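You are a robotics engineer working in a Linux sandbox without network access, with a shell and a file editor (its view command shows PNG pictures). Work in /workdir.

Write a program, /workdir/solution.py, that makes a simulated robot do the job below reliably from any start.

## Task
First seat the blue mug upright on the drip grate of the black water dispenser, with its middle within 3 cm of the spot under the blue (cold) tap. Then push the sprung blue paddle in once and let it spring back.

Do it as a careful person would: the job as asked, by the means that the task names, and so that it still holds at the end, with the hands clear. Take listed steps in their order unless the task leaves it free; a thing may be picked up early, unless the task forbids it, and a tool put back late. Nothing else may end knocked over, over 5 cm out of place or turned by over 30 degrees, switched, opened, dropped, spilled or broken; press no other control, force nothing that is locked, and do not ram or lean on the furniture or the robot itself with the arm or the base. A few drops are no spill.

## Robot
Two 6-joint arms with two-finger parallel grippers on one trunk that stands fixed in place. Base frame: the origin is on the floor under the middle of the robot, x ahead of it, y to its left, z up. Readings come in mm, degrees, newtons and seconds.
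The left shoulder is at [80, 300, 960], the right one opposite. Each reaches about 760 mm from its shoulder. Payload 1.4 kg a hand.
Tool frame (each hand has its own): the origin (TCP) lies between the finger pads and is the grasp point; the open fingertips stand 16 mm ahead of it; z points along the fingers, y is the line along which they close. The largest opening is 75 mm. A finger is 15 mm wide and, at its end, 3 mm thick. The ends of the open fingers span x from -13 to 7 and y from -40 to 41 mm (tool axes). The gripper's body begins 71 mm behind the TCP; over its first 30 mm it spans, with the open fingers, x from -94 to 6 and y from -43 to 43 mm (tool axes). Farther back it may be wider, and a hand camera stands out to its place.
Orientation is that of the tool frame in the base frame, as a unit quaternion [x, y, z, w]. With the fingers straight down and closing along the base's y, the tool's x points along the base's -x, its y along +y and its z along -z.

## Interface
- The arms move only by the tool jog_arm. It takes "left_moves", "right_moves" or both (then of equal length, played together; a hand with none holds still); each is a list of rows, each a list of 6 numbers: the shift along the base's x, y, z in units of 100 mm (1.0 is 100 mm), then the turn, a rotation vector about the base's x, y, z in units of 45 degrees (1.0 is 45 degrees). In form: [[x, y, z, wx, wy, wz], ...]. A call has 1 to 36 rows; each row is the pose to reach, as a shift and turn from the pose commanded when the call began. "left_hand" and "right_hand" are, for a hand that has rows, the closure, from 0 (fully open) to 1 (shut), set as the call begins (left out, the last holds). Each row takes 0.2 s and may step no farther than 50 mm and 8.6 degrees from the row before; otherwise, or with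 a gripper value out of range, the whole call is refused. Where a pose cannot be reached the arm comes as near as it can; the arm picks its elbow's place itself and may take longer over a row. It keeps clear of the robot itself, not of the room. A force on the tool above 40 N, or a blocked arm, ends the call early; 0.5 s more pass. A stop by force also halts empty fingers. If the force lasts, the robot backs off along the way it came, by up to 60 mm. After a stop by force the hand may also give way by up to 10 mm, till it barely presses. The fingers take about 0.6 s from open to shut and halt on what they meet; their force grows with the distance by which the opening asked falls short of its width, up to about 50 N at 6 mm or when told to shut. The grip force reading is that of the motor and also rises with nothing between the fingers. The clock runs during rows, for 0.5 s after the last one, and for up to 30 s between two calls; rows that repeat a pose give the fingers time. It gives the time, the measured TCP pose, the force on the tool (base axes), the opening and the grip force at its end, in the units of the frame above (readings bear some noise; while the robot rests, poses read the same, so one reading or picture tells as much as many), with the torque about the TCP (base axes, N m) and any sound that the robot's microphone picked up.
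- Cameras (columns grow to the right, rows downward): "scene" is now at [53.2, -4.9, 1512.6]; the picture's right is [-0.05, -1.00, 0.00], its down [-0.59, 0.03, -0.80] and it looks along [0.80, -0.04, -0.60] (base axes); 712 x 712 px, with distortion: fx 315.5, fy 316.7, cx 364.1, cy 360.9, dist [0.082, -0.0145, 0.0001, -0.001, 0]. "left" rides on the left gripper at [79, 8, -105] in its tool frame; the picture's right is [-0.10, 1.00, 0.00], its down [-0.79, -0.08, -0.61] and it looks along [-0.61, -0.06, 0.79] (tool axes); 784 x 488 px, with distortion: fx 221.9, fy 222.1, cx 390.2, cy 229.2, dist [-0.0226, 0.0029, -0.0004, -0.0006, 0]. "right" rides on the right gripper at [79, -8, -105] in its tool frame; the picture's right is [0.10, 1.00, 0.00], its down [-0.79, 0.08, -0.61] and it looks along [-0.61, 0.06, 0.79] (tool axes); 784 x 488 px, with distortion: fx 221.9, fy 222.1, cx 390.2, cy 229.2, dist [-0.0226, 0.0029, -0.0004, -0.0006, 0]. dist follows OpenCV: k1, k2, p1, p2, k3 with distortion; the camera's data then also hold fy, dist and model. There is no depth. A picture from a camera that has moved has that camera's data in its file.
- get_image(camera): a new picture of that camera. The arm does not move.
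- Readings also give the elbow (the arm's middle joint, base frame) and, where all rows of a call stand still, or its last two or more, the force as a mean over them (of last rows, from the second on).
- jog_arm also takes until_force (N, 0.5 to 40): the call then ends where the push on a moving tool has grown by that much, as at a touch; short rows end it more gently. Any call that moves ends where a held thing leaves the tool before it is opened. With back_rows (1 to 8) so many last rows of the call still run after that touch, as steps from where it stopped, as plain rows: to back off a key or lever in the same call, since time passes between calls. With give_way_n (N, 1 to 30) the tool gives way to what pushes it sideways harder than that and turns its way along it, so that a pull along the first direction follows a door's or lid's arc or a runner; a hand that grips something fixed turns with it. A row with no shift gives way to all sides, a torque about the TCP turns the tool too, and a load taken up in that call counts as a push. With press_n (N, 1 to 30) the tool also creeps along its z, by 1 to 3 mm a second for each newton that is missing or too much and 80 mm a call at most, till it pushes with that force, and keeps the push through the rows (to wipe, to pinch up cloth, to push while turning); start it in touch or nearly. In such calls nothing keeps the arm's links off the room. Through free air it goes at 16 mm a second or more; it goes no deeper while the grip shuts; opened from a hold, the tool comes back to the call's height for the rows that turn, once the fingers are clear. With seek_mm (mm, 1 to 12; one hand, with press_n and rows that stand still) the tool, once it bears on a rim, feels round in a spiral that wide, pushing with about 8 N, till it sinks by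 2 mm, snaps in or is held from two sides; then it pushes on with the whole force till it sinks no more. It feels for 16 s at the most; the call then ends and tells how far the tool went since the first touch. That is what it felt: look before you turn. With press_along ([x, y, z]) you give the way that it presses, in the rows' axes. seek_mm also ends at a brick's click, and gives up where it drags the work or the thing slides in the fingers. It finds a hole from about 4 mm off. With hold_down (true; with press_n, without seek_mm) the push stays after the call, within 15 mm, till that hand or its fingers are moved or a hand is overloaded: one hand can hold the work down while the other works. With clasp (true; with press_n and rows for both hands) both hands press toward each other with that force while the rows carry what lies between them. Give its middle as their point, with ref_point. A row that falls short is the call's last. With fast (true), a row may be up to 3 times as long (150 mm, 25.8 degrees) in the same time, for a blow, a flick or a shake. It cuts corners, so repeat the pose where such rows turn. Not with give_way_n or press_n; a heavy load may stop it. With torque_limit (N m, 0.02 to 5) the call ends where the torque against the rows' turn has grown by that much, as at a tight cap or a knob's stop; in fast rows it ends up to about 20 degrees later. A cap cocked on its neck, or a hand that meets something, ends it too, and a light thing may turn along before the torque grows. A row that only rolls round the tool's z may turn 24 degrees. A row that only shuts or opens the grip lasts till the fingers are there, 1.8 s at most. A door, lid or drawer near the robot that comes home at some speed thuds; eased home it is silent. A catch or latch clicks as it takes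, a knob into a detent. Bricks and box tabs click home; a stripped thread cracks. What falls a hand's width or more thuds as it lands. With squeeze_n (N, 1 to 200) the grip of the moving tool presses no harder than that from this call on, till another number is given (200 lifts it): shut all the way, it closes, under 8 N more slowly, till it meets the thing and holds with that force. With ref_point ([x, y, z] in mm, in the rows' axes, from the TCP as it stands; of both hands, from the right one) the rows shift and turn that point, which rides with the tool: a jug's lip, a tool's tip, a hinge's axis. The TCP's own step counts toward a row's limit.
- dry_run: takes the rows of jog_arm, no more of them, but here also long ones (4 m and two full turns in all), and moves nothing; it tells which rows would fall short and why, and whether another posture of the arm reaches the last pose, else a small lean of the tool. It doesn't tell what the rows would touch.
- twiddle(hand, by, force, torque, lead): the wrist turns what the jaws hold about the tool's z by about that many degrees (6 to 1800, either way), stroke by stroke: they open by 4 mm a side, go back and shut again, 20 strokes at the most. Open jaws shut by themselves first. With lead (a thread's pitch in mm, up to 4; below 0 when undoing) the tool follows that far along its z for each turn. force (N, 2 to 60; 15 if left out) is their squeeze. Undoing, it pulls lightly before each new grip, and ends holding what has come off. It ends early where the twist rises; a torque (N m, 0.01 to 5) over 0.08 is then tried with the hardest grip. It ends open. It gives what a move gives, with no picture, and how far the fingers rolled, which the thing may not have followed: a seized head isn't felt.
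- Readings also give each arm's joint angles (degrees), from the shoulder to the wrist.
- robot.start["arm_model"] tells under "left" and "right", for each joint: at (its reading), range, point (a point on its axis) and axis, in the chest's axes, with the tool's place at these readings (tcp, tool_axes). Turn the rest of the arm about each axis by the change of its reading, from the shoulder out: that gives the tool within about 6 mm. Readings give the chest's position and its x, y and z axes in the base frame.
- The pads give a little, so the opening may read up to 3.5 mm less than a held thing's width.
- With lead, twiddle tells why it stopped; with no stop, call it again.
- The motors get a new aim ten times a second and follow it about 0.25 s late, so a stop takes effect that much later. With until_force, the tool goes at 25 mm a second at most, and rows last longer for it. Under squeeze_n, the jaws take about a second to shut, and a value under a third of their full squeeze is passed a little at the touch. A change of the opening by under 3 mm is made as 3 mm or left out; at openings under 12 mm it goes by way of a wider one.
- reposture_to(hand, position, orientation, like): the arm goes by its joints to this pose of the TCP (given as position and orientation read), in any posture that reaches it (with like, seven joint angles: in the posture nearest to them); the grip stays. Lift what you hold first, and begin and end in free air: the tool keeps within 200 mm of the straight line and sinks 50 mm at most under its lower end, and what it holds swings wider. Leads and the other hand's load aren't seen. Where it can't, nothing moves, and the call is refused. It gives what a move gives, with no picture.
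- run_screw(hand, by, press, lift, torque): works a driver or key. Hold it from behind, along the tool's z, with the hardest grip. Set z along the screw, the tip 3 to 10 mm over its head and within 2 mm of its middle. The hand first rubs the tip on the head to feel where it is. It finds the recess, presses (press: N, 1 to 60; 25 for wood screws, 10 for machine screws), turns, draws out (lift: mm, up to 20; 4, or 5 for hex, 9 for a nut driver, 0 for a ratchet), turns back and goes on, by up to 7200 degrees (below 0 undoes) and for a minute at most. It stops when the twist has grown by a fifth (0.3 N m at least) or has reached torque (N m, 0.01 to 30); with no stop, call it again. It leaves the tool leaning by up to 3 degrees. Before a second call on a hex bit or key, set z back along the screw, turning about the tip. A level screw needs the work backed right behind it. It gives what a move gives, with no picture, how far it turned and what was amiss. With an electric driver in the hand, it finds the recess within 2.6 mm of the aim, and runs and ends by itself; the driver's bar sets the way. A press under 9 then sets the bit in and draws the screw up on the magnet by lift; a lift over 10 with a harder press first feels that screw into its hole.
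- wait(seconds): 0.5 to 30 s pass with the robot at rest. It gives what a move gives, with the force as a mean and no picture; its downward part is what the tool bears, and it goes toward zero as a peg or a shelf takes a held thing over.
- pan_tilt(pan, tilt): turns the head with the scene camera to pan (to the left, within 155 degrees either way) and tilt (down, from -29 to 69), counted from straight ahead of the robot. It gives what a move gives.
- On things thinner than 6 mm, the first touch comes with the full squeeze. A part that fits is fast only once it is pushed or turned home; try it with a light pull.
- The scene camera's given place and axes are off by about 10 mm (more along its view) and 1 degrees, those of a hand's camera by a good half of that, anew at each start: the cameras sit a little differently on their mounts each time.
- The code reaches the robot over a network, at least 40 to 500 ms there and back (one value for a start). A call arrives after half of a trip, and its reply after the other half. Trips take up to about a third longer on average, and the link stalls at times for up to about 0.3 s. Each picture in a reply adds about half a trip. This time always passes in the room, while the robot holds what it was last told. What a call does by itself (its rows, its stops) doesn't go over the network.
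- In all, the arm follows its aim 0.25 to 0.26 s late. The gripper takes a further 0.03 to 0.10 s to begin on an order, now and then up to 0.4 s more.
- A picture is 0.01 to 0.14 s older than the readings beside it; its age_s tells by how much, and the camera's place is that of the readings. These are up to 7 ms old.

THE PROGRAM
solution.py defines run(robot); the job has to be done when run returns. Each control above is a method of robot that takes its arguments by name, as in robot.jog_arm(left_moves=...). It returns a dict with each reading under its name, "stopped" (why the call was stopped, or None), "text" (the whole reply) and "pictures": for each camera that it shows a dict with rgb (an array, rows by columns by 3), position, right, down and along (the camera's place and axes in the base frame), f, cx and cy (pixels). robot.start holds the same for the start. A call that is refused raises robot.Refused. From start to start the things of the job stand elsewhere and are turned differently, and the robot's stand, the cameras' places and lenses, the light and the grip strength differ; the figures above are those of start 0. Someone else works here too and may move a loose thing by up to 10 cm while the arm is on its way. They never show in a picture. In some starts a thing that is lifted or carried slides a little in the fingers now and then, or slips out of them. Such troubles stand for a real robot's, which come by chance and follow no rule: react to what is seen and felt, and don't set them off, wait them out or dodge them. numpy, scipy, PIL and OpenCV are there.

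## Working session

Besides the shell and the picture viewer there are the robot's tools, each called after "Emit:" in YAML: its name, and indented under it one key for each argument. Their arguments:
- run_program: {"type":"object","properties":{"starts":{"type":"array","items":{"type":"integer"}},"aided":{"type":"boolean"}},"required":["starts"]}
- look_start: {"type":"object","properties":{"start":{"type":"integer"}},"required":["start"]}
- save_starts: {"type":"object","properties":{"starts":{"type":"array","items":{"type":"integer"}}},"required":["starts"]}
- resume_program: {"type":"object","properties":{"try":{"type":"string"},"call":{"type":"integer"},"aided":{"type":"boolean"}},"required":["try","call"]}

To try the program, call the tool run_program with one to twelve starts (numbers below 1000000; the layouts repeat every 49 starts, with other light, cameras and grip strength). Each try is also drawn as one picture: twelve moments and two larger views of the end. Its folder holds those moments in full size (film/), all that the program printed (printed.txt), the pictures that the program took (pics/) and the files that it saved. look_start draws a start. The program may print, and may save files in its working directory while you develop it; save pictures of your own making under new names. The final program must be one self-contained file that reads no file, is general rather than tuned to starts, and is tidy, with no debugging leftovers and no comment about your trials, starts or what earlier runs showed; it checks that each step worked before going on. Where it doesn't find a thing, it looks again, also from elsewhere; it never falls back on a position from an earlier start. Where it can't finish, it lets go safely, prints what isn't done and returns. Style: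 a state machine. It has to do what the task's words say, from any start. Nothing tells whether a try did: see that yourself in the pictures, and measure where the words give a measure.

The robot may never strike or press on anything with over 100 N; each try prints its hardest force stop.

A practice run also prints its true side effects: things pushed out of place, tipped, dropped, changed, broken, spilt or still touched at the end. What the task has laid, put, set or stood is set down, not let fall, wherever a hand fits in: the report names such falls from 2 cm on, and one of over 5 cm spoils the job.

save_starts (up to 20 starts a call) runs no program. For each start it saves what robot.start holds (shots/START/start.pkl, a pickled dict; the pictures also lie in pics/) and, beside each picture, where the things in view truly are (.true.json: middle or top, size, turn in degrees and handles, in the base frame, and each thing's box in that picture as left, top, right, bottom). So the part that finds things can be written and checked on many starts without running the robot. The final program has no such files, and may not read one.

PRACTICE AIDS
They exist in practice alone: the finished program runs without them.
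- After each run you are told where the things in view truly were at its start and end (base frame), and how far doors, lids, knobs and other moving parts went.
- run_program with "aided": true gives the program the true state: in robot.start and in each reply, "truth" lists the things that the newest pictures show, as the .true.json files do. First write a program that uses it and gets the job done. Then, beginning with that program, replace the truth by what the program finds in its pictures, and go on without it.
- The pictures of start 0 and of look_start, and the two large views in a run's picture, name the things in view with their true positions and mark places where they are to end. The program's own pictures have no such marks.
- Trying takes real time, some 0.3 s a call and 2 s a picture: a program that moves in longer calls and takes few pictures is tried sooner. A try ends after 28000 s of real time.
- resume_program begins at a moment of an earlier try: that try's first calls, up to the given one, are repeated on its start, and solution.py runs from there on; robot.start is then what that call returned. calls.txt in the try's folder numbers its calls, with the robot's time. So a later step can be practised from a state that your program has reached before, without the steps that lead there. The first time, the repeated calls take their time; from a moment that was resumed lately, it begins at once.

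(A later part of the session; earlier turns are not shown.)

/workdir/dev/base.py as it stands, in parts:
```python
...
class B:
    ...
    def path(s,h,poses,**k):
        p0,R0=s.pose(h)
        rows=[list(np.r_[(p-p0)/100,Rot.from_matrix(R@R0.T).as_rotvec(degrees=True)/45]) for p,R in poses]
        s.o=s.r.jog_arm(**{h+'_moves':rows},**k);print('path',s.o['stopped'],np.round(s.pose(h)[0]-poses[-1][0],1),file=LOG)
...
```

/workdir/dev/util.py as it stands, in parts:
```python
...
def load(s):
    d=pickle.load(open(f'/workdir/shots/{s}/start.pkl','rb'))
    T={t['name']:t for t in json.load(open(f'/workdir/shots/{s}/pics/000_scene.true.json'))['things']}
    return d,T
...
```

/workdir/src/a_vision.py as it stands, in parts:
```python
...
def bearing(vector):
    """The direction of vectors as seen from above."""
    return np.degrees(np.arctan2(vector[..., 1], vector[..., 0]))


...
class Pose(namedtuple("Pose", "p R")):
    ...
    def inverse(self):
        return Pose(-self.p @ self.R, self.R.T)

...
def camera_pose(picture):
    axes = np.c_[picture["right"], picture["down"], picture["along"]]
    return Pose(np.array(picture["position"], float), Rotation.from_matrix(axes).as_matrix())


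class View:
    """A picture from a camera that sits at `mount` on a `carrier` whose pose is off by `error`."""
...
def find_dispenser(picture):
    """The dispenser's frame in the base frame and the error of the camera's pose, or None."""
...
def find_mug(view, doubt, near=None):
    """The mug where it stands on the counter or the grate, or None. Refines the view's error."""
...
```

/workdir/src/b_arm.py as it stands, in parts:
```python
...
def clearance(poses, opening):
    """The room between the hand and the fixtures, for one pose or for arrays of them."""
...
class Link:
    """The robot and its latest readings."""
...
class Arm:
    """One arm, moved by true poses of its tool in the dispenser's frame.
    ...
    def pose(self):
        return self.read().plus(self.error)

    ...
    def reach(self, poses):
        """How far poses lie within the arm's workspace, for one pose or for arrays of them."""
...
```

```bash
cd /workdir; cat src/c_job.py; cat src/d_debug.py; cat mk.sh
```

```text
# ----------------------------------------------------------------------------- state machine

SAG_MM, SAG_DEGREES = 30.0, 4.5  # first guess of how far the mug's weight pulls the hand down
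HAND_DOUBT = (5.0, 2.0)          # how much a hand's error changes from one posture to the next


class GiveUp(Exception):
    """The job can't be finished."""


class Job:
    """Each state is a method that does one step, checks it, and returns the next state."""

    VISITS = 14  # how often a state may be entered

    def __init__(self, robot):
        self.link = Link(robot)
        self.frame = self.head_error = None
        self.arms, self.arm = [], None
        self.mug = self.sweep = self.target = None
        self.held = None  # the mug's pose in the tool frame while it is held
        self.seated = self.touched = self.pushed = False

    def run(self):
        state, visits = self.survey, Counter()
        try:
            while state:
                visits[state] += 1
                if visits[state] > self.VISITS:
                    raise GiveUp(f"no progress at the step '{state.__name__}'")
                try:
                    state = state()
                except Interrupted as stop:
                    print(f"Move interrupted ({stop}).")
                    state = self.recover
            print("Done: the mug stands under the cold tap, and the paddle was pushed once.")
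        except (GiveUp, self.link.robot.Refused) as reason:
            self.stand_down()
            left = [text for text, done in (("seating the mug", self.seated),
                                            ("pushing the paddle", self.pushed)) if not done]
            print(f"Not done: {' and '.join(left) or 'the last check'} ({reason}).")

    # States

    def survey(self):
        """Find the dispenser, turning the head if need be, and draw both hands in."""
        for picture in self.head_pictures():
            found = find_dispenser(picture)
            if found:
                self.frame, self.head_error = found
                self.arms = [Arm(self.link, side, self.frame) for side in ("left", "right")]
                for self.arm in self.arms:
                    self.arm.park()
                return self.search
        raise GiveUp("the dispenser is not in sight")

    def search(self):
        """Find the mug with the head's camera or, failing that, with the hands' cameras."""
        self.arm.park()
        for picture in self.head_pictures():
            view = View(picture, self.frame.inverse() @ camera_pose(picture), error=self.head_error)
            centre_on_paddles(view, 16)
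            match_scene(view, (5, 1), (6, 3, 2))
            self.mug = find_mug(view, (1, 0.1))
            if self.mug:
                return self.decide
        for arm in self.arms:
            self.take(arm)
            view = self.locate(arm)
            self.mug = find_mug(view, HAND_DOUBT)
            if self.mug:
                return self.decide
        self.seated = False
        raise GiveUp("no upright mug is in sight")

    def decide(self):
        """Choose what the mug needs next, and the arm for it."""
        self.seated = self.in_place(self.mug)
        if self.seated:
            return self.finish if self.touched else self.push
        seats = {arm: plan_seat(arm)[0] for arm in self.arms}
        for takers in (self.seaters(), self.arms):
            self.takers = takers
            ease = {arm: min(pinch_merit(arm, self.mug), 12) for arm in takers}
            able = [arm for arm in takers if ease[arm] > 0 or self.mug.p[2] > COUNTER_Z / 2]
            if able:
                self.take(max(able, key=lambda a: ease[a] + seats[a] + 4 * (a is self.arm)))
                return self.grasp
            self.sweep = plan_sweep(self.arms, takers, self.mug)
            if self.sweep:
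                after = sweep_path(self.sweep, self.mug)[1]
                if abs(self.sweep.angle) > 45 or max(pinch_merit(a, after) for a in takers) > 5 \
                        or takers is self.arms:
                    self.take(self.sweep.arm)
                    return self.turn_mug
        raise GiveUp("the mug's handle is out of reach")

    def turn_mug(self):
        """Push the handle round with the side of the shut fingers."""
        arm = self.arm

        def beside(back):
            path = sweep_path(self.sweep, self.mug)[0]
            return Pose(path.p[0] - back * path.R[0, :, 2], path.R[0])

        arm.travel(beside(65).shifted(15 * Z), FULLY_OPEN)
        if not self.mug_stayed(25):
            return self.look_again
        self.sweep = plan_sweep([arm], self.takers, self.mug)
        if not self.sweep:
            return self.look_again
        arm.follow([beside(40)], 15, opening=0)
        arm.settle(beside(40), 4)
        arm.follow([beside(0)], 10)
        if not self.mug_stayed(12):
            return self.look_again
        arm.settle(beside(0))
        path, self.mug = sweep_path(self.sweep, self.mug)
        poses = [Pose(*pose) for pose in zip(*path)]
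        free = poses[-1].shifted(10 * np.sign(self.sweep.angle) * poses[-1].R[:, 1])
        arm.follow(poses[1:] + [poses[-1], free], 8)
        arm.follow([free.shifted(15 * Z - 60 * free.R[:, 2])], 15)
        arm.grip(FULLY_OPEN)
        return self.decide if self.see_mug() else self.search

    def grasp(self):
        """Bring the open fingers round the handle, by sight, and pinch it."""
        arm, opening = self.arm, pinch_opening(self.mug)
        before = self.mug @ PINCH.plus(np.array([60, 0, 30, 0, -6, 0]))
        if np.linalg.norm(before.p - arm.pose().p) < 70:
            arm.follow([before], 20, 0, opening)
        else:
            arm.travel(before, opening)
        if not self.mug_stayed(25):
            return self.look_again
        arm.follow([self.mug @ PINCH.shifted(35 * X), self.mug @ PINCH.shifted(6 * X)], 12)
        for _ in range(3):
            if not self.mug_stayed(12):
                return self.look_again
            if np.linalg.norm((self.mug @ PINCH).p - arm.pose().p) < 2.5:
                break
            arm.follow([self.mug @ PINCH], 10)
            arm.settle(self.mug @ PINCH, 1.5)
        arm.grip(0)
        if not self.holding():
            arm.grip(LOOSE)
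            return self.look_again
        self.held = arm.pose().inverse() @ self.mug
        return self.lift

    def lift(self):
        """Raise the mug just clear of what it stands on, and choose where it goes."""
        arm = self.arm
        raised = self.mug.shifted(14 * Z)
        sag = np.r_[SAG_MM * Z, -SAG_DEGREES * arm.pose().R[:, 1]]
        arm.follow([self.hand_for(raised)], 8, arm.lead + sag)
        if not (self.bring(raised) and self.check_hold()):
            return self.recover
        if arm in self.seaters():
            self.target = plan_seat(arm)[1]
        else:
            self.target = plan_handover(arm, self.seaters())
        return self.carry

    def carry(self):
        """Carry the mug low along the counter and, if it is to be seated, over the tray's edge."""
        above = self.target.shifted(12 * Z)
        if self.mug.p[2] < COUNTER_Z / 2:
            lane = Pose(np.array([-135, self.mug.p[1], COUNTER_Z + 16]), self.target.R)
            ahead = Pose(np.array([-125, above.p[1], COUNTER_Z + 16]), self.target.R)
            if not (self.bring(lane) and self.bring(ahead)):
                return self.recover
            if self.target.p[2] > COUNTER_Z / 2:
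                ahead = Pose(np.r_[-115, above.p[1:]], above.R)
                if not (self.check_hold() and self.bring(ahead) and self.check_hold()
                        and self.bring(ahead)):
                    return self.recover
        if not (self.bring(above, 45) and self.check_hold() and self.bring(above)):
            return self.recover
        return self.set_down

    def set_down(self):
        """Lower the mug onto its place, let go, and look where it stands."""
        self.put(self.target)
        self.mug = self.target
        return self.look_again

    def look_again(self):
        """Draw the empty hand back from the mug and see where the mug is now."""
        arm = self.arm
        arm.back_off(60)
        pose = arm.pose()
        yaw = bearing(pose.R[:, 2])
        arm.follow([Pose(pose.p - 30 * heading(yaw) + 35 * Z, pointing(yaw, 25))], 25,
                   opening=FULLY_OPEN)
        return self.decide if self.see_mug() else self.search

    def recover(self):
        """After a slip or a stop: set down what is still held, and start over from what is seen."""
        self.let_go()
        return self.look_again if self.mug and self.arm.pose().p[0] > -260 else self.search

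    def push(self):
        """Push the cold paddle to its stop with the shut fingertips, and release it."""
        plans = {arm: plan_push(arm) for arm in self.arms}
        self.take(max(self.arms, key=lambda a: plans[a][0] + 5 * (a is self.arm)))
        arm, touch = self.arm, plan_push(self.arm)[1]
        before = touch.shifted(-75 * X)
        arm.travel(before, FULLY_OPEN)
        if self.see_paddle() is None:
            self.locate(arm)
            return self.push
        near = touch.shifted(-10 * X)
        arm.follow([touch.shifted(-45 * X), near], 12, opening=0)
        arm.settle(near)
        self.see_paddle()
        arm.settle(near)
        self.touched = True
        lever = PADDLE_HINGE[2] - PUSH_POINT[2]
        home = touch.shifted(lever * np.tan(np.radians(PADDLE_SWING)) * X)
        try:
            arm.follow([home], 7, arm.lead + np.r_[3 * X, 0, 0, 0])
            for _ in range(8):
                depth = (arm.pose().apply(FINGERTIP) - PUSH_POINT)[0]
                felt = np.degrees(np.arctan2(depth, lever))
                angle = self.see_paddle(np.clip(felt, 0, PADDLE_SWING), 3)
                angle = felt - 1.5 if angle is None else angle
                self.pushed = angle > PADDLE_SWING - 2
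                if angle > PADDLE_SWING - 0.8 or np.linalg.norm(arm.force()) > 34:
                    break
                miss = home.minus(arm.pose())
                miss[0] = 3 + lever * np.radians(PADDLE_SWING - angle)
                arm.follow([home], 7, arm.lead + miss)
        except Interrupted as stop:
            print(f"Push interrupted ({stop}).")
        arm.follow([near, before], 10, 0)
        arm.grip(FULLY_OPEN)
        angle = self.see_paddle(0, 4)
        if angle is not None and angle > 3:
            raise GiveUp("the paddle did not spring back")
        return self.search

    def finish(self):
        """Take the hands away."""
        self.arm.park()
        if not self.pushed:
            raise GiveUp("the paddle was not seen to go all the way in")
        return None

    # Seeing

    def head_pictures(self):
        """Pictures from the head: first as it stands, then turned to other sides."""
        yield self.link.picture("scene")
        for pan, tilt in ((0, 35), (-25, 38), (25, 38), (-55, 35), (55, 35), (0, 20)):
            self.link.call("pan_tilt", pan=pan, tilt=tilt)
            yield self.link.picture("scene")

    def locate(self, arm):
        """Face the bay with the hand's camera to learn where the hand truly is."""
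        middle = PADDLE_MIDDLE + COLD_TO_HOT / 2
        yaw = np.clip(bearing(middle - arm.root), -30, 30)
        for distance, aside, pitch in ((230, 0, 22), (230, 35, 25), (230, -35, 25), (190, 0, 10)):
            place = np.r_[middle[:2], 115] - distance * heading(yaw)
            arm.travel(Pose(place, pointing(yaw + aside, pitch)), FULLY_OPEN)
            view = arm.view()
            centre_on_paddles(view, 60)
            share = match_scene(view, (20, 3), (14, 10, 7, 5, 3, 2)).share
            if agrees(share["cold"]) and agrees(share["hot"]):
                arm.error, arm.located = view.error, True
                return view
        raise GiveUp(f"the {arm.side} hand's camera does not find the paddles")

    def see_mug(self):
        """Look for the standing mug with the working hand's camera, near where it last was."""
        view = self.arm.view()
        centre_on_paddles(view, 16)
        mug = find_mug(view, HAND_DOUBT, self.mug.p)
        if mug:
            self.mug, self.arm.error = mug, view.error
        return mug is not None

    def mug_stayed(self, distance):
        """Whether the mug is seen about where and how it was."""
        before = self.mug
        if not self.see_mug():
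            return False
        step = self.mug.minus(before)
        return np.linalg.norm(step[:3]) < distance and abs(step[5]) < 15

    def check_hold(self):
        """See how the mug sits in the fingers, and whether it can be carried on like that."""
        arm = self.arm
        view = arm.view()
        match = match_scene(view, (3, 1.5), (12, 8, 5, 3, 2), arm.pose() @ self.held,
                            (6, 6, 6, 5, 5))
        if not agrees(match.share["mug"]):
            return False
        arm.error = view.error
        self.held = arm.pose().inverse() @ match.mug
        return lean(PINCH @ self.held) < 14

    def see_paddle(self, angle=0.0, doubt=0.0):
        """The cold paddle's angle as the working hand's camera shows it, or None."""
        view = self.arm.view()
        if not doubt:
            centre_on_paddles(view, 24)
        match = match_scene(view, HAND_DOUBT, (12, 8, 5, 3, 2), swing=angle, swing_doubt=doubt)
        if not (agrees(match.share["cold"], 0.15) and agrees(match.share["hot"], 0.15)):
            return None
        self.arm.error = view.error
        return match.paddle_angle

    @staticmethod
    def in_place(mug):
        off = max(np.hypot(*mug.p[:2]), np.hypot(*mug.apply(MUG_MIDDLE)[:2]))
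        return mug.p[2] > COUNTER_Z / 2 and off < TOLERANCE - 3

    # Handling

    def seaters(self):
        """The arms that are fit to set the mug on the grate."""
        seats = {arm: plan_seat(arm)[0] for arm in self.arms}
        return [arm for arm in self.arms if seats[arm] >= min(5, max(seats.values()) - 2)]

    def take(self, arm):
        """Make this the working arm, with the other one out of the way."""
        if arm is not self.arm:
            self.arm.park()
            self.arm = arm
        if not arm.located:
            self.locate(arm)

    def holding(self):
        return HANDLE_WIDTHS[0] < self.arm.opening() < HANDLE_WIDTHS[1]

    def hand_for(self, mug):
        """The tool pose that holds the mug like this, or leaning as far as the camera needs room."""
        hand = mug @ self.held.inverse()
        pitch = np.degrees(np.arcsin(-hand.R[2, 2]))
        leaning = mug.plus(np.r_[0, 0, 0, max(0, 9 - pitch) * hand.R[:, 1]])
        return leaning.shifted(0.6 * lean(leaning) * Z) @ self.held.inverse()

    def bring(self, mug, leg=110):
        """Move the held mug to a pose in legs, taking up the sag; whether it got there."""
        arm, start, goal = self.arm, self.arm.pose(), self.hand_for(mug)
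        step = goal.minus(start)
        legs = int(np.linalg.norm(step[:3]) / leg) + 1
        for number in range(1, legs + 1):
            pose = start.plus(step * number / legs)
            if np.linalg.norm(step) > 3:
                arm.follow([pose], leg / 5)
                arm.settle(pose, 3, 2)
            if not self.holding() or np.linalg.norm(pose.p - arm.pose().p) > 10:
                return False
        return True

    def put(self, mug):
        """Lower the held mug until its place bears it, and open the fingers."""
        arm = self.arm
        arm.follow([self.hand_for(mug)], 5)
        arm.follow([self.hand_for(mug).shifted(-4 * Z)], 7, 0)
        arm.follow([arm.pose()], 7)
        self.held = None
        arm.grip(LOOSE)

    def let_go(self):
        """Free the working hand: a mug in it goes onto the nearest level place."""
        arm = self.arm
        if self.held and self.holding():
            mug = arm.pose() @ self.held
            x, y, z = mug.p
            place = upright((x, y, 0) if x > -30 else (np.clip(x, -170, -130), y, COUNTER_Z),
                            bearing(mug.R[:, 0]))
            self.bring(place.shifted(max(z - place.p[2], 8) * Z))
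            self.put(place)
            self.mug = place
        elif self.held:
            self.mug, self.held = arm.pose() @ self.held, None
            arm.relax()
            arm.grip(LOOSE)

    def stand_down(self):
        """Let go and take the hand away, as far as the robot allows."""
        if self.arm:
            try:
                self.let_go()
                if not self.arm.parked:
                    self.arm.back_off(50)
                self.arm.park()
            except (Interrupted, self.link.robot.Refused) as stop:
                print(f"The hand could not be taken away ({stop}).")


def run(robot):
    Job(robot).run()


# ---- development wrapper
import pickle as _pk, time as _tm
np.set_printoptions(precision=1, suppress=True, linewidth=200)
_L=open('log.txt','w'); _J=[]; _N=[0]
def _log(*a): print(f"[{_J[0].link.readings['t']:.1f}]",*a,file=_L,flush=True)
_T={}
def _truth(o):
    for t in o.get('truth',[]) or []: _T[t['name']]=t
def _tm_():
    if 'mug' not in _T: return ''
    _truth(_J[0].link.readings) if _T.get('last')=='move' else None
    g=_T['cold water drip grate'];F=upright(g['top'],g['yaw']+90);m=_T['mug'];a=wrap(m['yaw']-g['yaw']-90)
    c=F.inverse().apply(np.array(m['centre']))-19*heading(a)
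    return f"| true {c[:2]} z{m['foot_top_z'][0]-g['top'][2]:.0f} a{a:.0f} tilt{m['tilt']} pad{_T['cold water paddle']['now']}"
def _m(m): return 'None' if m is None else f"{m.p} a{bearing(m.R[:,0]):.0f} lean{lean(m):.1f}"
def _wrap(cls,name,after=None,before=None):
    f=getattr(cls,name)
    def g(s,*a,**k):
        if before: before(s,*a,**k)
        r=f(s,*a,**k)
        if after: after(s,r,*a,**k)
        return r
    g.__name__=name;setattr(cls,name,g)
for _n in [n for n in 'survey search decide turn_mug grasp lift carry insert set_down look_again recover aim push release finish nudge'.split() if hasattr(Job,n)]:
    _wrap(Job,_n,before=lambda s,n=_n:_log('STATE',n,s.arm and s.arm.side,(s.sweep[1:] if n=='turn_mug' else _m(s.target) if n=='carry' else ''),_tm_()))
_wrap(Job,'see_mug',lambda s,r:_log(' see',r,_m(s.mug),'e',s.arm.error,_tm_()))
_wrap(Job,'locate',lambda s,r,a:_log(' locate',a.side,a.error,a.calibrated))
_wrap(Job,'check_hold',lambda s,r:_log(' hold',r,_m(s.arm.pose()@s.held),'inhand',(PINCH@s.held).minus(upright((0,0,0),0)),'e',s.arm.error,_tm_()))
_wrap(Job,'see_paddle',lambda s,r,*a:_log(' paddle',r and round(r,1),'tip',s.arm.pose().apply(FINGERTIP)-PUSH_POINT,'F',s.arm.force(),'e',s.arm.error,_tm_()[-8:]))
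def _played(s,r,c,o=None):
    _T['last']='move';p=s.pose()
    _log('   mv',s.side[0],len(c),p.p,f"y{bearing(p.R[:,2]):.0f} p{np.degrees(np.arcsin(-p.R[2,2])):.0f} reach{s.reach(p):.0f} clr{clearance(p,s.opening()):.0f}",'cmd',s.command.minus(s.read())[:3],'F',s.force(),'w',s.opening(),'SHORT' if 'short' in s.link.readings['text'] else '',*[l for l in s.link.readings['text'].split('\n') if 'sound' in l or 'heard' in l],_tm_() if _J[0].held else '')
_wrap(Arm,'play',_played)
def _pic(s,camera):
    o=s.robot.get_image(camera=camera);_truth(o);_T['last']='pic';return o['pictures'][camera]
Link.picture=_pic
_ms=match_scene
def match_scene(view,doubt,reaches,mug=None,*a,**k):
    r=_ms(view,doubt,reaches,mug,*a,**k)
    if _J[0].frame is None: return r
    _N[0]+=1
    im=np.ascontiguousarray((255*(view.smooth/255)**.7).astype(np.uint8)[...,::-1])
    th={'paddle':Pose(PADDLE_HINGE,turn(-r.paddle_angle*Y))}
    if r.mug: th['mug']=r.mug
    for e in scene_edges(view,th).values():
        q,f,s=view.trace(e,3)
        for u,f1,s1 in zip(view.project(e.points),f,s): cv2.circle(im,tuple(int(x) for x in np.round(u)),1,(0,255,0) if f1 else (0,0,255) if s1 else (0,255,255),-1)
    cv2.imwrite(f'dbg{_N[0]:03d}.jpg',im if im.shape[0]>600 else im[::-1,::-1])
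    _log('   fit',_N[0],' '.join(f'{n}{a:.2f}/{b:.2f}' for n,(a,b) in r.share.items()));return r
def run(robot):
    j=Job(robot);_J.append(j);_truth(robot.start);t=_tm.process_time();j.run();_log('END',_m(j.mug),_tm_(),'cpu',round(_tm.process_time()-t))
cd /workdir; cat src/a_vision.py src/b_arm.py src/c_job.py > solution.py; [ "$1" = final ] || cat src/d_debug.py >> solution.py; python3 -m py_compile solution.py
```

```bash
cd /workdir; cat runs/008_start47/printed.txt; python3 -c "
import pickle
s=pickle.load(open('shots/47/start.pkl','rb'))
for k,v in s.items():
    if k not in('pictures',): print(k, v if k!='text' else v[:600])
"; ls runs/007_start47; cat runs/007_start47/calls.txt | head -30
```

```text
Not done: seating the mug and pushing the paddle (the right hand's camera does not find the paddles).
stopped None
text t: 0.0
left_position: [306.5, 300.6, 884.9]
left_orientation: [-0.001, 1.0, -0.003, 0.003]
left_wrist_force: [-1.1, 0.7, 0.4]
left_moment: [-0.03, -0.01, 0.02]
left_gripper_width: 74.9
left_finger_force: 0.1
left_joint angles: [-0.3, 7.9, 0.0, 118.3, 53.6, 89.7, -0.2]
left_elbow: [116.0, 300.0, 1221.9]
right_position: [307.6, -298.9, 884.8]
right_orientation: [-0.002, 1.0, 0.004, 0.005]
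right_wrist_force: [0.0, 0.1, 0.3]
right_moment: [0.01, 0.01, 0.02]
right_gripper_width: 74.9
right_finger_force: 0.1
right_joint angles: [0.0, 7.8, 0.0, 118.4, 53.3, 89.6, -0.2]
right_elbow: [116.0, -300.1, 12
t 0.0
left_position [306.5, 300.6, 884.9]
left_orientation [-0.001, 1.0, -0.003, 0.003]
left_wrist_force [-1.1, 0.7, 0.4]
left_moment [-0.03, -0.01, 0.02]
left_gripper_width 74.9
left_finger_force 0.1
left_joint angles [-0.3, 7.9, 0.0, 118.3, 53.6, 89.7, -0.2]
left_elbow [116.0, 300.0, 1221.9]
right_position [307.6, -298.9, 884.8]
right_orientation [-0.002, 1.0, 0.004, 0.005]
right_wrist_force [0.0, 0.1, 0.3]
right_moment [0.01, 0.01, 0.02]
right_gripper_width 74.9
right_finger_force 0.1
right_joint angles [0.0, 7.8, 0.0, 118.4, 53.3, 89.6, -0.2]
right_elbow [116.0, -300.1, 1221.9]
chest position [-0.0, -0.0, 959.9]
chest axes [[1.0, 0.0, 0.0], [0.0, 1.0, 0.0], [0.0, 0.0, 1.0]]
head pan, tilt [-7.7, 37.5]
arm_model {'left': {'at': [-0.3, 7.87, 0.0, 118.28, 53.58, 89.69, -0.23], 'range': [[-148.0, 173.0], [-88.0, 118.0], [0.0, 0.0], [2.0, 175.0], [-88.0, 88.0], [2.0, 178.0], [-118.0, 118.0]], 'point': [[60.0, 300.0, -40.9], [80.0, 300.1, 0.0], [80.0, 300.1, 0.0], [116.1, 300.3, 261.5], [349.4, 301.5, 165.4], [389.2, 301.7, 91.6], [349.9, 301.3, 56.1]], 'axis': [[0.0, 0.0, -1.0], [-0.0052, 1.0, 0.0], [0.0, 0.0, 0.0], [-0.0052, 1.0, 0.0], [-0.0052, 1.0, 0.0], [1.0, 0.0052, 0.0046], [-0.0046, 0.0054, 1.0]], 'slides': [False, False, False, False, False, False, False], 'tcp': [306.5, 300.6, -75.1], 'tool_axes': [[-1.0, -0.0011, -0.0046], [-0.0011, 1.0, -0.0054], [0.0046, -0.0054, -1.0]]}, 'right': {'at': [0.01, 7.79, 0.0, 118.38, 53.25, 89.57, -0.18], 'range': [[-148.0, 173.0], [-88.0, 118.0], [0.0, 0.0], [2.0, 175.0], [-88.0, 88.0], [2.0, 178.0], [-118.0, 118.0]], 'point':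 [[60.0, -300.0, -40.9], [80.0, -300.0, 0.0], [80.0, -300.0, 0.0], [115.8, -300.0, 261.6], [349.0, -299.9, 165.4], [389.2, -299.9, 91.8], [350.1, -299.7, 56.1]], 'axis': [[0.0, 0.0, 1.0], [-0.0002, 1.0, 0.0], [0.0, 0.0, 0.0], [-0.0002, 1.0, 0.0], [-0.0002, 1.0, 0.0], [-1.0, -0.0002, -0.01], [0.01, 0.0075, -0.9999]], 'slides': [False, False, False, False, False, False, False], 'tcp': [307.4, -298.8, -75.3], 'tool_axes': [[-0.9999, -0.0033, -0.01], [-0.0034, 1.0, 0.0074], [0.01, 0.0075, -0.9999]]}}
calls.txt
film
film.png
log.pkl
moves.txt
pics
printed.txt
solution.py
1 1.8 s jog_arm
2 3.6 s jog_arm
3 6.2 s jog_arm
4 8.6 s jog_arm
5 9.4 s jog_arm
6 9.5 s get_image
7 11.6 s jog_arm
8 12.4 s jog_arm
9 12.5 s get_image
10 14.5 s jog_arm
11 16.3 s jog_arm
12 16.4 s get_image
13 18.3 s jog_arm
14 20.2 s jog_arm
15 20.3 s get_image
16 22.1 s jog_arm
17 23.9 s jog_arm
18 24.0 s get_image
19 24.2 s get_image
20 26.2 s jog_arm
21 27.0 s jog_arm
22 27.1 s get_image
23 29.0 s jog_arm
24 29.8 s jog_arm
25 29.9 s get_image
26 30.1 s get_image
27 32.1 s jog_arm
28 33.5 s jog_arm
29 33.6 s get_image
30 33.8 s get_image
```

```bash
cd /workdir; cat > solution.py <<'E'
def run(robot):
    def show(r):
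        print({k:v for k,v in r.items() if k not in('pictures','text','truth') and not k.startswith('left') and not k.startswith('chest')})
        print([l for l in r['text'].split('\n') if not l.startswith(('left','right_','chest','head'))])
    rows=[[0,0,0.3*i,0,0,0] for i in range(1,9)]
    r=robot.dry_run(right_moves=rows);print(r)
    r=robot.jog_arm(right_moves=rows);show(r)
    r=robot.jog_arm(right_moves=[[0,0,0,0,0,0]]*2);show(r)
    r=robot.jog_arm(right_moves=[[0,0,-.25,0,0,0],[0,0,-.5,0,0,0]]);show(r)
    r=robot.dry_run(right_moves=[[0,0,0.1,0,0,0]]);print(r)
E
```

```text
(no output)
```

Emit:
run_program:
  starts: [47]
  aided: true

```text
start 47: the program ran to its end; ended at 4 s after 5 calls; force stops 0; side effects: none; picture: runs/009_start47/film.png
truly, at the start (base frame, mm): mug middle [506.0, -56.0, 967.0], turned -88.0 degrees; cold water drip grate top [646.0, 24.0, 959.0], turned -88.0 degrees; cold water paddle middle [592.0, 22.0, 1183.0], turned to -0.0 degrees (shut 0.0, open 9.0); cup lid middle [613.0, 357.0, 930.0], turned 100.0 degrees; cup lid middle [613.0, 357.0, 939.0], turned 24.0 degrees; cup lid middle [613.0, 357.0, 948.0], turned 137.0 degrees; cup lid middle [613.0, 357.0, 957.0], turned 83.0 degrees; cup lid middle [613.0, 357.0, 966.0], turned 169.0 degrees; cup lid middle [613.0, 357.0, 975.0], turned -157.0 degrees; cup lid middle [613.0, 357.0, 984.0], turned -57.0 degrees; cup lid middle [613.0, 357.0, 993.0], turned -157.0 degrees; cup lid middle [613.0, 357.0, 1001.0], turned -131.0 degrees; cup lid middle [613.0, 357.0, 1010.0], turned 130.0 degrees; cup lid middle [613.0, 357.0, 1019.0], turned -127.0 degrees; cup lid middle [613.0, 357.0, 1028.0], turned 102.0 degrees; cup lid middle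 [613.0, 357.0, 1037.0], turned 173.0 degrees
truly, at the end (base frame, mm): mug middle [506.0, -56.0, 967.0], turned -88.0 degrees; cold water drip grate top [646.0, 24.0, 959.0], turned -88.0 degrees; cold water paddle middle [592.0, 22.0, 1183.0], turned to -0.0 degrees (shut 0.0, open 9.0); cup lid middle [613.0, 357.0, 930.0], turned 100.0 degrees; cup lid middle [613.0, 357.0, 939.0], turned 24.0 degrees; cup lid middle [613.0, 357.0, 948.0], turned 137.0 degrees; cup lid middle [613.0, 357.0, 957.0], turned 83.0 degrees; cup lid middle [613.0, 357.0, 966.0], turned 169.0 degrees; cup lid middle [613.0, 357.0, 975.0], turned -157.0 degrees; cup lid middle [613.0, 357.0, 984.0], turned -57.0 degrees; cup lid middle [613.0, 357.0, 993.0], turned -157.0 degrees; cup lid middle [613.0, 357.0, 1001.0], turned -131.0 degrees; cup lid middle [613.0, 357.0, 1010.0], turned 130.0 degrees; cup lid middle [613.0, 357.0, 1019.0], turned -127.0 degrees; cup lid middle [613.0, 357.0, 1028.0], turned 102.0 degrees; cup lid middle [613.0, 357.0, 1037.0], turned 173.0 degrees
truly, parts that move: cold water paddle turns from 0 (shut) to 9 (open) degrees: -0 at the start, -0 to -0 on the way, -0 at the end
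ad pan, tilt': [-7.7, 37.5]}
['t: 3.9', "right joints allow a turn about the tool's z of: [120.0, -120.0]"]
{'stopped': None, 'text': 'every row is in reach', 'every row is in reach': '', 'truth': [{'name': 'mug', 'centre': [506.0, -56.0, 967.0], 'size': [116.0, 78.0, 95.0], 'yaw': -88.0, 'tilt': 0, 'foot_top_z': [919.0, 1014.0], 'handles': [[508.0, -109.0, 975.0]]}, {'name': 'cold water drip grate', 'top': [646.0, 24.0, 959.0], 'size': [90.0, 100.0], 'yaw': -88.0}, {'name': 'cold water paddle', 'centre': [592.0, 22.0, 1183.0], 'handles': [[587.0, 22.0, 1144.0]], 'moves': 'turns', 'axis': [0.04, -1.0, 0.0], 'pivot': [594.0, 22.0, 1241.0], 'now': -0.0, 'shut_open': [0.0, 9.0]}, {'name': 'cup lid', 'centre': [613.0, 357.0, 930.0], 'size': [92.0, 92.0, 12.0], 'yaw': 100.0, 'tilt': 0, 'foot_top_z': [924.0, 936.0]}, {'name': 'cup lid', 'centre': [613.0, 357.0, 939.0], 'size': [92.0, 92.0, 12.0], 'yaw': 24.0, 'tilt': 0, 'foot_top_z': [933.0, 945.0]}, {'name': 'cup lid', 'centre': [613.0, 357.0, 948.0], 'size': [92.0, 92.0, 12.0], 'yaw': 137.0, 'tilt': 0, 'foot_top_z': [942.0, 954.0]}, {'name': 'cup lid', 'centre': [613.0, 357.0, 957.0], 'size': [92.0, 92.0, 12.0], 'yaw': 83.0, 'tilt': 0, 'foot_top_z': [951.0, 963.0]}, {'name': 'cup lid', 'centre': [613.0, 357.0, 966.0], 'size': [92.0, 92.0, 12.0], 'yaw': 169.0, 'tilt': 0, 'foot_top_z': [960.0, 972.0]}, {'name': 'cup lid', 'centre': [613.0, 357.0, 975.0], 'size': [92.0, 92.0, 12.0], 'yaw': -157.0, 'tilt': 0, 'foot_top_z': [969.0, 981.0]}, {'name': 'cup lid', 'centre': [613.0, 357.0, 984.0], 'size': [92.0, 92.0, 12.0], 'yaw': -57.0, 'tilt': 0, 'foot_top_z': [978.0, 990.0]}, {'name': 'cup lid', 'centre': [613.0, 357.0, 993.0], 'size': [92.0, 92.0, 12.0], 'yaw': -157.0, 'tilt': 0, 'foot_top_z': [987.0, 999.0]}, {'name': 'cup lid',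 'centre': [613.0, 357.0, 1001.0], 'size': [92.0, 92.0, 12.0], 'yaw': -131.0, 'tilt': 0, 'foot_top_z': [995.0, 1007.0]}, {'name': 'cup lid', 'centre': [613.0, 357.0, 1010.0], 'size': [92.0, 92.0, 12.0], 'yaw': 130.0, 'tilt': 0, 'foot_top_z': [1004.0, 1016.0]}, {'name': 'cup lid', 'centre': [613.0, 357.0, 1019.0], 'size': [92.0, 92.0, 12.0], 'yaw': -127.0, 'tilt': 0, 'foot_top_z': [1013.0, 1025.0]}, {'name': 'cup lid', 'centre': [613.0, 357.0, 1028.0], 'size': [92.0, 92.0, 12.0], 'yaw': 102.0, 'tilt': 0, 'foot_top_z': [1022.0, 1034.0]}, {'name': 'cup lid', 'centre': [613.0, 357.0, 1037.0], 'size': [92.0, 92.0, 12.0], 'yaw': 173.0, 'tilt': 0, 'foot_top_z': [1031.0, 1043.0]}], 'pictures': {}}
```

```bash
cd /workdir; python3 - <<'E'
import re
for l in open('runs/009_start47/printed.txt'):
    l=re.sub(r"'truth': \[.*\]",'',l)
    print(l[:1300])
E
```

```text
{'stopped': None, 'text': 'right hand would fall short: row 6, 7, 8 (row 6: joint 4 at its end (1 is at the shoulder); short by 28.0 mm and 0.0 degrees; no clear posture reaches the last pose from here; it does with the tool turned by [0.0, -30.0, 0.0] degrees about the base axes)', 'right hand would fall short': 'row 6, 7, 8 (row 6: joint 4 at its end (1 is at the shoulder); short by 28.0 mm and 0.0 degrees; no clear posture reaches the last pose from here; it does with the tool turned by [0.0, -30.0, 0.0] degrees about the base axes)', , 'pictures': {}}

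{'stopped': None, 't': 1.9, 'right_position': [308.5, -299.6, 1035.4], 'right_orientation': [-0.002, 1.0, 0.004, 0.009], 'right_wrist_force': [-2.3, 0.3, -2.4], 'right_moment': [-0.03, -0.04, 0.01], 'right_gripper_width': 74.9, 'right_finger_force': 0.0, 'right_joint angles': [-0.2, 4.8, 0.0, 86.8, 87.5, 89.6, -0.4], 'right_elbow': [102.1, -300.0, 1223.0], 'right hand out of reach, approached as far as the arm can': 'row 6 (row 6: joint 4 at its end (1 is at the shoulder); short by 29.0 mm and 0.0 degrees)', "right joints allow a turn about the tool's z of": [120.0, -120.0], 'head pan, tilt': [-7.7, 37.5]}

['t: 1.9', 'right hand out of reach, approached as far as the arm can: row 6 (row 6: joint 4 at its end (1 is at the shoulder); short by 29.0 mm and 0.0 degrees)', "right joints allow a turn about the tool's z of: [120.0, -120.0]"]

{'stopped': None, 't': 2.9, 'right_position': [308.5, -299.6, 1035.4], 'right_orientation': [-0.002, 1.0, 0.004, 0.008], 'right_wrist_force': [-1.6, 0.3, -3.0], 'right_mean force': [-2.43, 0.23, -1.77], 'right_moment': [0.02, -0.05, 0.0], 'right_gripper_width': 74.9, 'right_finger_force': 0.1, 'right_joint angles': [-0.2, 4.8, 0.0, 86.8, 87.5, 89.6, -0.3], 'right_elbow': [102.1, -300.0, 1223.0], "right joints allow a turn about the tool's z of": [120.0, -120.0], 'head pan, tilt': [-7.7, 37.5]}

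['t: 2.9', "right joints allow a turn about the tool's z of: [120.0, -120.0]"]

{'stopped': None, 't': 3.9, 'right_position': [308.2, -299.1, 986.2], 'right_orientation': [-0.003, 1.0, 0.003, 0.004], 'right_wrist_force': [3.7, -0.2, 3.2], 'right_moment': [-0.02, 0.08, 0.05], 'right_gripper_width': 74.9, 'right_finger_force': 0.2, 'right_joint angles': [0.0, 3.9, 0.0, 99.1, 76.6, 89.6, -0.3], 'right_elbow': [97.9, -299.9, 1223.0], "right joints allow a turn about the tool's z of": [120.0, -120.0], 'head pan, tilt': [-7.7, 37.5]}

['t: 3.9', "right joints allow a turn about the tool's z of: [120.0, -120.0]"]

{'stopped': None, 'text': 'every row is in reach', 'every row is in reach': '', , 'pictures': {}}
```

```bash
cd /workdir; cat dev/util.py; sh mk.sh final; cat > dev/t2.py <<'E'
import sys; sys.path[:0]=['/workdir','/workdir/dev']
from solution import *; from util import load
import pickle
np.set_printoptions(precision=0,suppress=True,linewidth=200)
class R:
    def __init__(s,st): s.start=st
out={}
for s in range(49):
    st,tr=load(s)
    f,e=find_dispenser(st['pictures']['scene'])
    L=Link(R(st)); arms=[Arm(L,x,f) for x in('left','right')]
    v=View(st['pictures']['scene'],f.inverse()@camera_pose(st['pictures']['scene']),error=e)
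    m=find_mug(v,(1,.1))
    out[s]=(f.p,f.R,m.p,m.R)
    print(s,f.p,round(bearing(f.R[:,0])),'mug',m.p[:2],[ (a.root,a.pose().p,round(a.reach(a.pose())),round(clearance(a.pose(),75))) for a in arms])
pickle.dump(out,open('dev/frames.pkl','wb'))
E
python3 dev/t2.py | sed 's/array//g'
```

```text
import json,pickle,glob,numpy as np,cv2
from PIL import Image
def load(s):
    d=pickle.load(open(f'/workdir/shots/{s}/start.pkl','rb'))
    T={t['name']:t for t in json.load(open(f'/workdir/shots/{s}/pics/000_scene.true.json'))['things']}
    return d,T
def loadpic(p):
    c=json.load(open(p.replace('.png','.json')))
    for k in('position','right','down','along','dist'): c[k]=np.array(c[k],float)
    c['rgb']=np.array(Image.open(p).convert('RGB'));return c
def proj(c,P):
    P=np.atleast_2d(P)-c['position']
    z=P@c['along'];x=P@c['right']/z;y=P@c['down']/z
    k1,k2,p1,p2,k3=c['dist'];r=x*x+y*y;g=1+k1*r+k2*r*r+k3*r**3
    return np.c_[c['cx']+c['f']*(x*g+2*p1*x*y+p2*(r+2*x*x)),c['cy']+c['fy']*(y*g+p1*(r+2*y*y)+2*p2*x*y)]
def ray(c,uv):
    K=np.array([[c['f'],0,c['cx']],[0,c['fy'],c['cy']],[0,0,1]])
    n=cv2.undistortPoints(np.array(uv,float).reshape(-1,1,2),K,np.array(c['dist'],float)).reshape(-1,2)
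    d=n[:,:1]*c['right']+n[:,1:]*c['down']+c['along'];return d/np.linalg.norm(d,axis=1)[:,None]
def Rz(a):
    a=np.radians(a);return np.array([[np.cos(a),-np.sin(a),0],[np.sin(a),np.cos(a),0],[0,0,1]])
def sheet(ims,n,path):
    h=max(i.shape[0] for i in ims);w=max(i.shape[1] for i in ims)
    S=np.zeros((h*((len(ims)+n-1)//n),w*n,3),np.uint8)
    for k,i in enumerate(ims): S[k//n*h:k//n*h+i.shape[0],k%n*w:k%n*w+i.shape[1]]=i
    Image.fromarray(S).save(path)
0 [764.   4. 946.] -2 mug [-169.  103.] [(([-713.,  273.,   14.]), ([-374.,  284.,  -61.]), 43, 76), (([-693., -327.,   14.]), ([-356., -319.,  -62.]), 43, 60)]
1 [765.  53. 949.] 1 mug [-150. -134.] [(([-700.,  262.,   11.]), ([-365.,  258.,  -61.]), 40, 67), (([-713., -338.,   11.]), ([-377., -345.,  -65.]), 42, 76)]
2 [812. 135. 958.] -5 mug [-140. -207.] [(([-762.,  105.,    2.]), ([-427.,  129.,  -73.]), 42, 117), (([-715., -493.,    2.]), ([-380., -466.,  -74.]), 42, 71)]
3 [720.  20. 984.] 1 mug [-134.   67.] [(([-653.,  295.,  -24.]), ([-317.,  287.,  -98.]), 42, 7), (([-667., -305.,  -24.]), ([-334., -313.,  -99.]), 41, 24)]
4 [ 689. -113.  967.] 2 mug [-97. 100.] [(([-618.,  430.,   -7.]), ([-281.,  421.,  -80.]), 42, 17), (([-634., -170.,   -7.]), ([-295., -179.,  -82.]), 43, 17)]
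5 [688.   0. 939.] 5 mug [-171.   67.] [(([-600.,  352.,   21.]), ([-355.,  329.,  -55.]), 55, 61), (([-651., -246.,   21.]), ([-314., -272.,  -55.]), 43, 44)]
6 [784.  29. 957.] 2 mug [-152.  -62.] [(([-716.,  290.,    3.]), ([-379.,  282.,  -72.]), 43, 74), (([-732., -309.,    3.]), ([-396., -320.,  -73.]), 42, 90)]
7 [725. -92. 971.] 6 mug [-152. -387.] [(([-617.,  462.,  -11.]), ([-287.,  426.,  -78.]), 37, 17), (([-683., -134.,  -11.]), ([-528., -454.,  -89.]), 44, 214)]
8 [596. 130. 968.] 1 mug [-138. -367.] [(([-534.,  177.,   -8.]), ([-288.,  175.,  -83.]), 55, 15), (([-543., -423.,   -8.]), ([-296., -426.,  -83.]), 55, 15)]
9 [792.  90. 946.] 5 mug [-177.  -54.] [(([-709.,  276.,   14.]), ([-378.,  245.,  -58.]), 39, 74), (([-764., -321.,   14.]), ([-428., -350.,  -62.]), 43, 121)]
10 [718. -23. 985.] 6 mug [-160.  -91.] [(([-619.,  392.,  -26.]), ([-373.,  364., -100.]), 55, 59), (([-684., -204.,  -26.]), ([-353., -238., -102.]), 41, 37)]
11 [684. 189. 976.] 3 mug [-167. -296.] [(([-618.,  141.,  -16.]), ([-281.,  128.,  -91.]), 42, 7), (([-647., -458.,  -16.]), ([-310., -474.,  -92.]), 43, 7)]
12 [716. 210. 976.] -3 mug [-127. -362.] [(([-659.,   57.,  -16.]), ([-324.,   77.,  -90.]), 41, 15), (([-629., -542.,  -16.]), ([-293., -523.,  -91.]), 43, 7)]
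13 [694. -27. 947.] -6 mug [-171.  -97.] [(([-663.,  263.,   13.]), ([-328.,  296.,  -62.]), 42, 40), (([-604., -334.,   13.]), ([-364., -311.,  -63.]), 54, 60)]
14 [688.  -9. 978.] -1 mug [-124.  165.] [(([-636.,  293.,  -18.]), ([-389.,  302.,  -93.]), 55, 80), (([-621., -307.,  -18.]), ([-374., -302.,  -94.]), 56, 64)]
15 [700.  95. 960.] 4 mug [-177.   91.] [(([-623.,  251.,   -1.]), ([-290.,  229.,  -73.]), 40, 23), (([-667., -347.,   -1.]), ([-332., -372.,  -76.]), 42, 30)]
16 [644. -12. 963.] 0 mug [-116.  -38.] [(([-586.,  310.,   -3.]), ([-344.,  311.,  -74.]), 51, 42), (([-583., -290.,   -3.]), ([-337., -290.,  -79.]), 55, 35)]
17 [669.   0. 941.] 6 mug [-149.   53.] [(([-573.,  365.,   19.]), ([-331.,  341.,  -50.]), 51, 50), (([-639., -231.,   19.]), ([-304., -267.,  -56.]), 42, 41)]
18 [691. -80. 980.] -2 mug [-145. -125.] [(([-642.,  362.,  -20.]), ([-305.,  371.,  -95.]), 42, 3), (([-625., -238.,  -20.]), ([-288., -231.,  -96.]), 42, 2)]
19 [664. 244. 975.] 42 mug [-179. -188.] [(([-414.,  443.,  -15.]), ([-173.,  445.,   59.]), -13, -35), (([-813.,   -5.,  -15.]), ([-561., -228.,  -91.]), 43, 233)]
20 [789. 135. 979.] -1 mug [-180. -325.] [(([-731.,  156.,  -19.]), ([-393.,  159.,  -93.]), 43, 85), (([-724., -444.,  -19.]), ([-387., -439.,  -94.]), 43, 78)]
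21 [727. -39. 977.] 4 mug [-177.  -60.] [(([-640.,  389.,  -17.]), ([-301.,  360.,  -91.]), 43, 7), (([-686., -209.,  -17.]), ([-349., -236.,  -93.]), 43, 37)]
22 [708.  64. 966.] 1 mug [-102.   19.] [(([-644.,  245.,   -6.]), ([-307.,  242.,  -81.]), 43, 18), (([-653., -355.,   -6.]), ([-315., -361.,  -82.]), 43, 18)]
23 [621. -81. 967.] 2 mug [-100.   91.] [(([-547.,  401.,   -7.]), ([-301.,  392.,  -82.]), 55, 16), (([-568., -199.,   -7.]), ([-323., -208.,  -82.]), 55, 21)]
24 [ 666. -143.  971.] 1 mug [-97. -66.] [(([-599.,  454.,  -11.]), ([-354.,  452.,  -85.]), 54, 47), (([-609., -146.,  -11.]), ([-362., -151.,  -86.]), 56, 55)]
25 [828. 216. 972.] 4 mug [-156. -299.] [(([-761.,  133.,  -12.]), ([-425.,  114.,  -87.]), 42, 114), (([-799., -466.,  -12.]), ([-461., -489.,  -88.]), 43, 150)]
26 [741. -17. 956.] -2 mug [-124.  137.] [(([-692.,  293.,    4.]), ([-355.,  308.,  -71.]), 42, 53), (([-671., -307.,    4.]), ([-334., -295.,  -72.]), 42, 36)]
27 [727. -13. 966.] -5 mug [-126. -209.] [(([-693.,  252.,   -6.]), ([-356.,  282.,  -81.]), 43, 47), (([-638., -346.,   -6.]), ([-394., -321.,  -82.]), 55, 82)]
28 [740. -46. 962.] -1 mug [-123.  -93.] [(([-687.,  331.,   -2.]), ([-349.,  339.,  -76.]), 42, 47), (([-675., -269.,   -2.]), ([-341., -262.,  -77.]), 41, 37)]
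29 [ 720. -101.  968.] 2 mug [-181.   54.] [(([-643.,  428.,   -8.]), ([-306.,  415.,  -83.]), 43, 15), (([-668., -171.,   -8.]), ([-331., -184.,  -84.]), 43, 26)]
30 [758. -43. 963.] 4 mug [-130.  -32.] [(([-674.,  387.,   -3.]), ([-339.,  368.,  -77.]), 42, 35), (([-713., -212.,   -3.]), ([-380., -235.,  -79.]), 41, 69)]
31 [690. -82. 986.] -6 mug [-132. -154.] [(([-669.,  310.,  -26.]), ([-329.,  348.,  -97.]), 44, 18), (([-602., -287.,  -26.]), ([-357., -259., -102.]), 55, 43)]
32 [777.  19. 965.] -2 mug [-157. -165.] [(([-725.,  259.,   -5.]), ([-390.,  269.,  -81.]), 42, 82), (([-708., -340.,   -5.]), ([-370., -330.,  -83.]), 44, 63)]
33 [722.  72. 947.] 7 mug [-170. -187.] [(([-632.,  302.,   13.]), ([-297.,  261.,  -61.]), 42, 37), (([-700., -294.,   13.]), ([-364., -333.,  -63.]), 43, 62)]
34 [ 705. -114.  959.] -4 mug [-125.   51.] [(([-675.,  363.,    1.]), ([-339.,  389.,  -74.]), 42, 37), (([-629., -235.,    1.]), ([-292., -206.,  -75.]), 43, 23)]
35 [719. -72. 964.] -6 mug [-99.  41.] [(([-695.,  298.,   -4.]), ([-360.,  336.,  -79.]), 42, 50), (([-630., -298.,   -4.]), ([-293., -265.,  -80.]), 43, 19)]
36 [713.  35. 991.] -1 mug [-172.   -7.] [(([-659.,  250.,  -31.]), ([-321.,  261., -105.]), 42, 12), (([-645., -350.,  -31.]), ([-308., -345., -106.]), 43, -2)]
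37 [ 711. -112.  976.] -6 mug [-122.   61.] [(([-693.,  337.,  -17.]), ([-359.,  374.,  -91.]), 41, 45), (([-626., -259.,  -17.]), ([-382., -232.,  -92.]), 55, 67)]
38 [732. -72. 954.] -7 mug [-179.  196.] [(([-710.,  292.,    6.]), ([-375.,  331.,  -68.]), 42, 68), (([-641., -304.,    6.]), ([-306., -267.,  -69.]), 42, 29)]
39 [676. -51. 964.] -7 mug [-184. -173.] [(([-653.,  276.,   -4.]), ([-316.,  319.,  -79.]), 43, 20), (([-583., -320.,   -4.]), ([-338., -288.,  -80.]), 56, 30)]
40 [662. -26. 960.] 0 mug [-151.   60.] [(([-605.,  322.,    0.]), ([-358.,  324.,  -74.]), 55, 56), (([-600., -278.,    0.]), ([-354., -276.,  -76.]), 55, 52)]
41 [776. -38. 965.] 7 mug [-126.  159.] [(([-666.,  427.,   -5.]), ([-336.,  382.,  -74.]), 38, 30), (([-744., -168.,   -5.]), ([-409., -211.,  -81.]), 43, 95)]
42 [742.  48. 964.] -2 mug [-112.   92.] [(([-691.,  226.,   -4.]), ([-358.,  241.,  -76.]), 40, 51), (([-669., -373.,   -4.]), ([-331., -363.,  -80.]), 43, 29)]
43 [767.   1. 959.] -5 mug [-138. -223.] [(([-731.,  233.,    1.]), ([-396.,  267.,  -74.]), 42, 86), (([-676., -364.,    1.]), ([-341., -332.,  -75.]), 42, 36)]
44 [713. -31. 968.] -1 mug [-184.  -85.] [(([-658.,  320.,   -8.]), ([-320.,  322.,  -83.]), 43, 21), (([-648., -280.,   -8.]), ([-313., -273.,  -83.]), 42, 14)]
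45 [741. -20. 974.] -1 mug [-156.    2.] [(([-685.,  312.,  -14.]), ([-347.,  318.,  -88.]), 43, 40), (([-677., -288.,  -14.]), ([-340., -283.,  -90.]), 43, 32)]
46 [715. -85. 982.] -5 mug [-147.  127.] [(([-687.,  323.,  -22.]), ([-355.,  357.,  -89.]), 38, 42), (([-632., -274.,  -22.]), ([-387., -252.,  -98.]), 55, 74)]
47 [638.  18. 963.] 2 mug [-142.  -56.] [(([-567.,  303.,   -3.]), ([-321.,  294.,  -78.]), 55, 23), (([-589., -297.,   -3.]), ([-342., -305.,  -78.]), 56, 39)]
48 [726.  25. 973.] -3 mug [-130.   17.] [(([-679.,  239.,  -13.]), ([-344.,  259.,  -87.]), 42, 34), (([-647., -360.,  -13.]), ([-402., -348.,  -89.]), 55, 91)]
```

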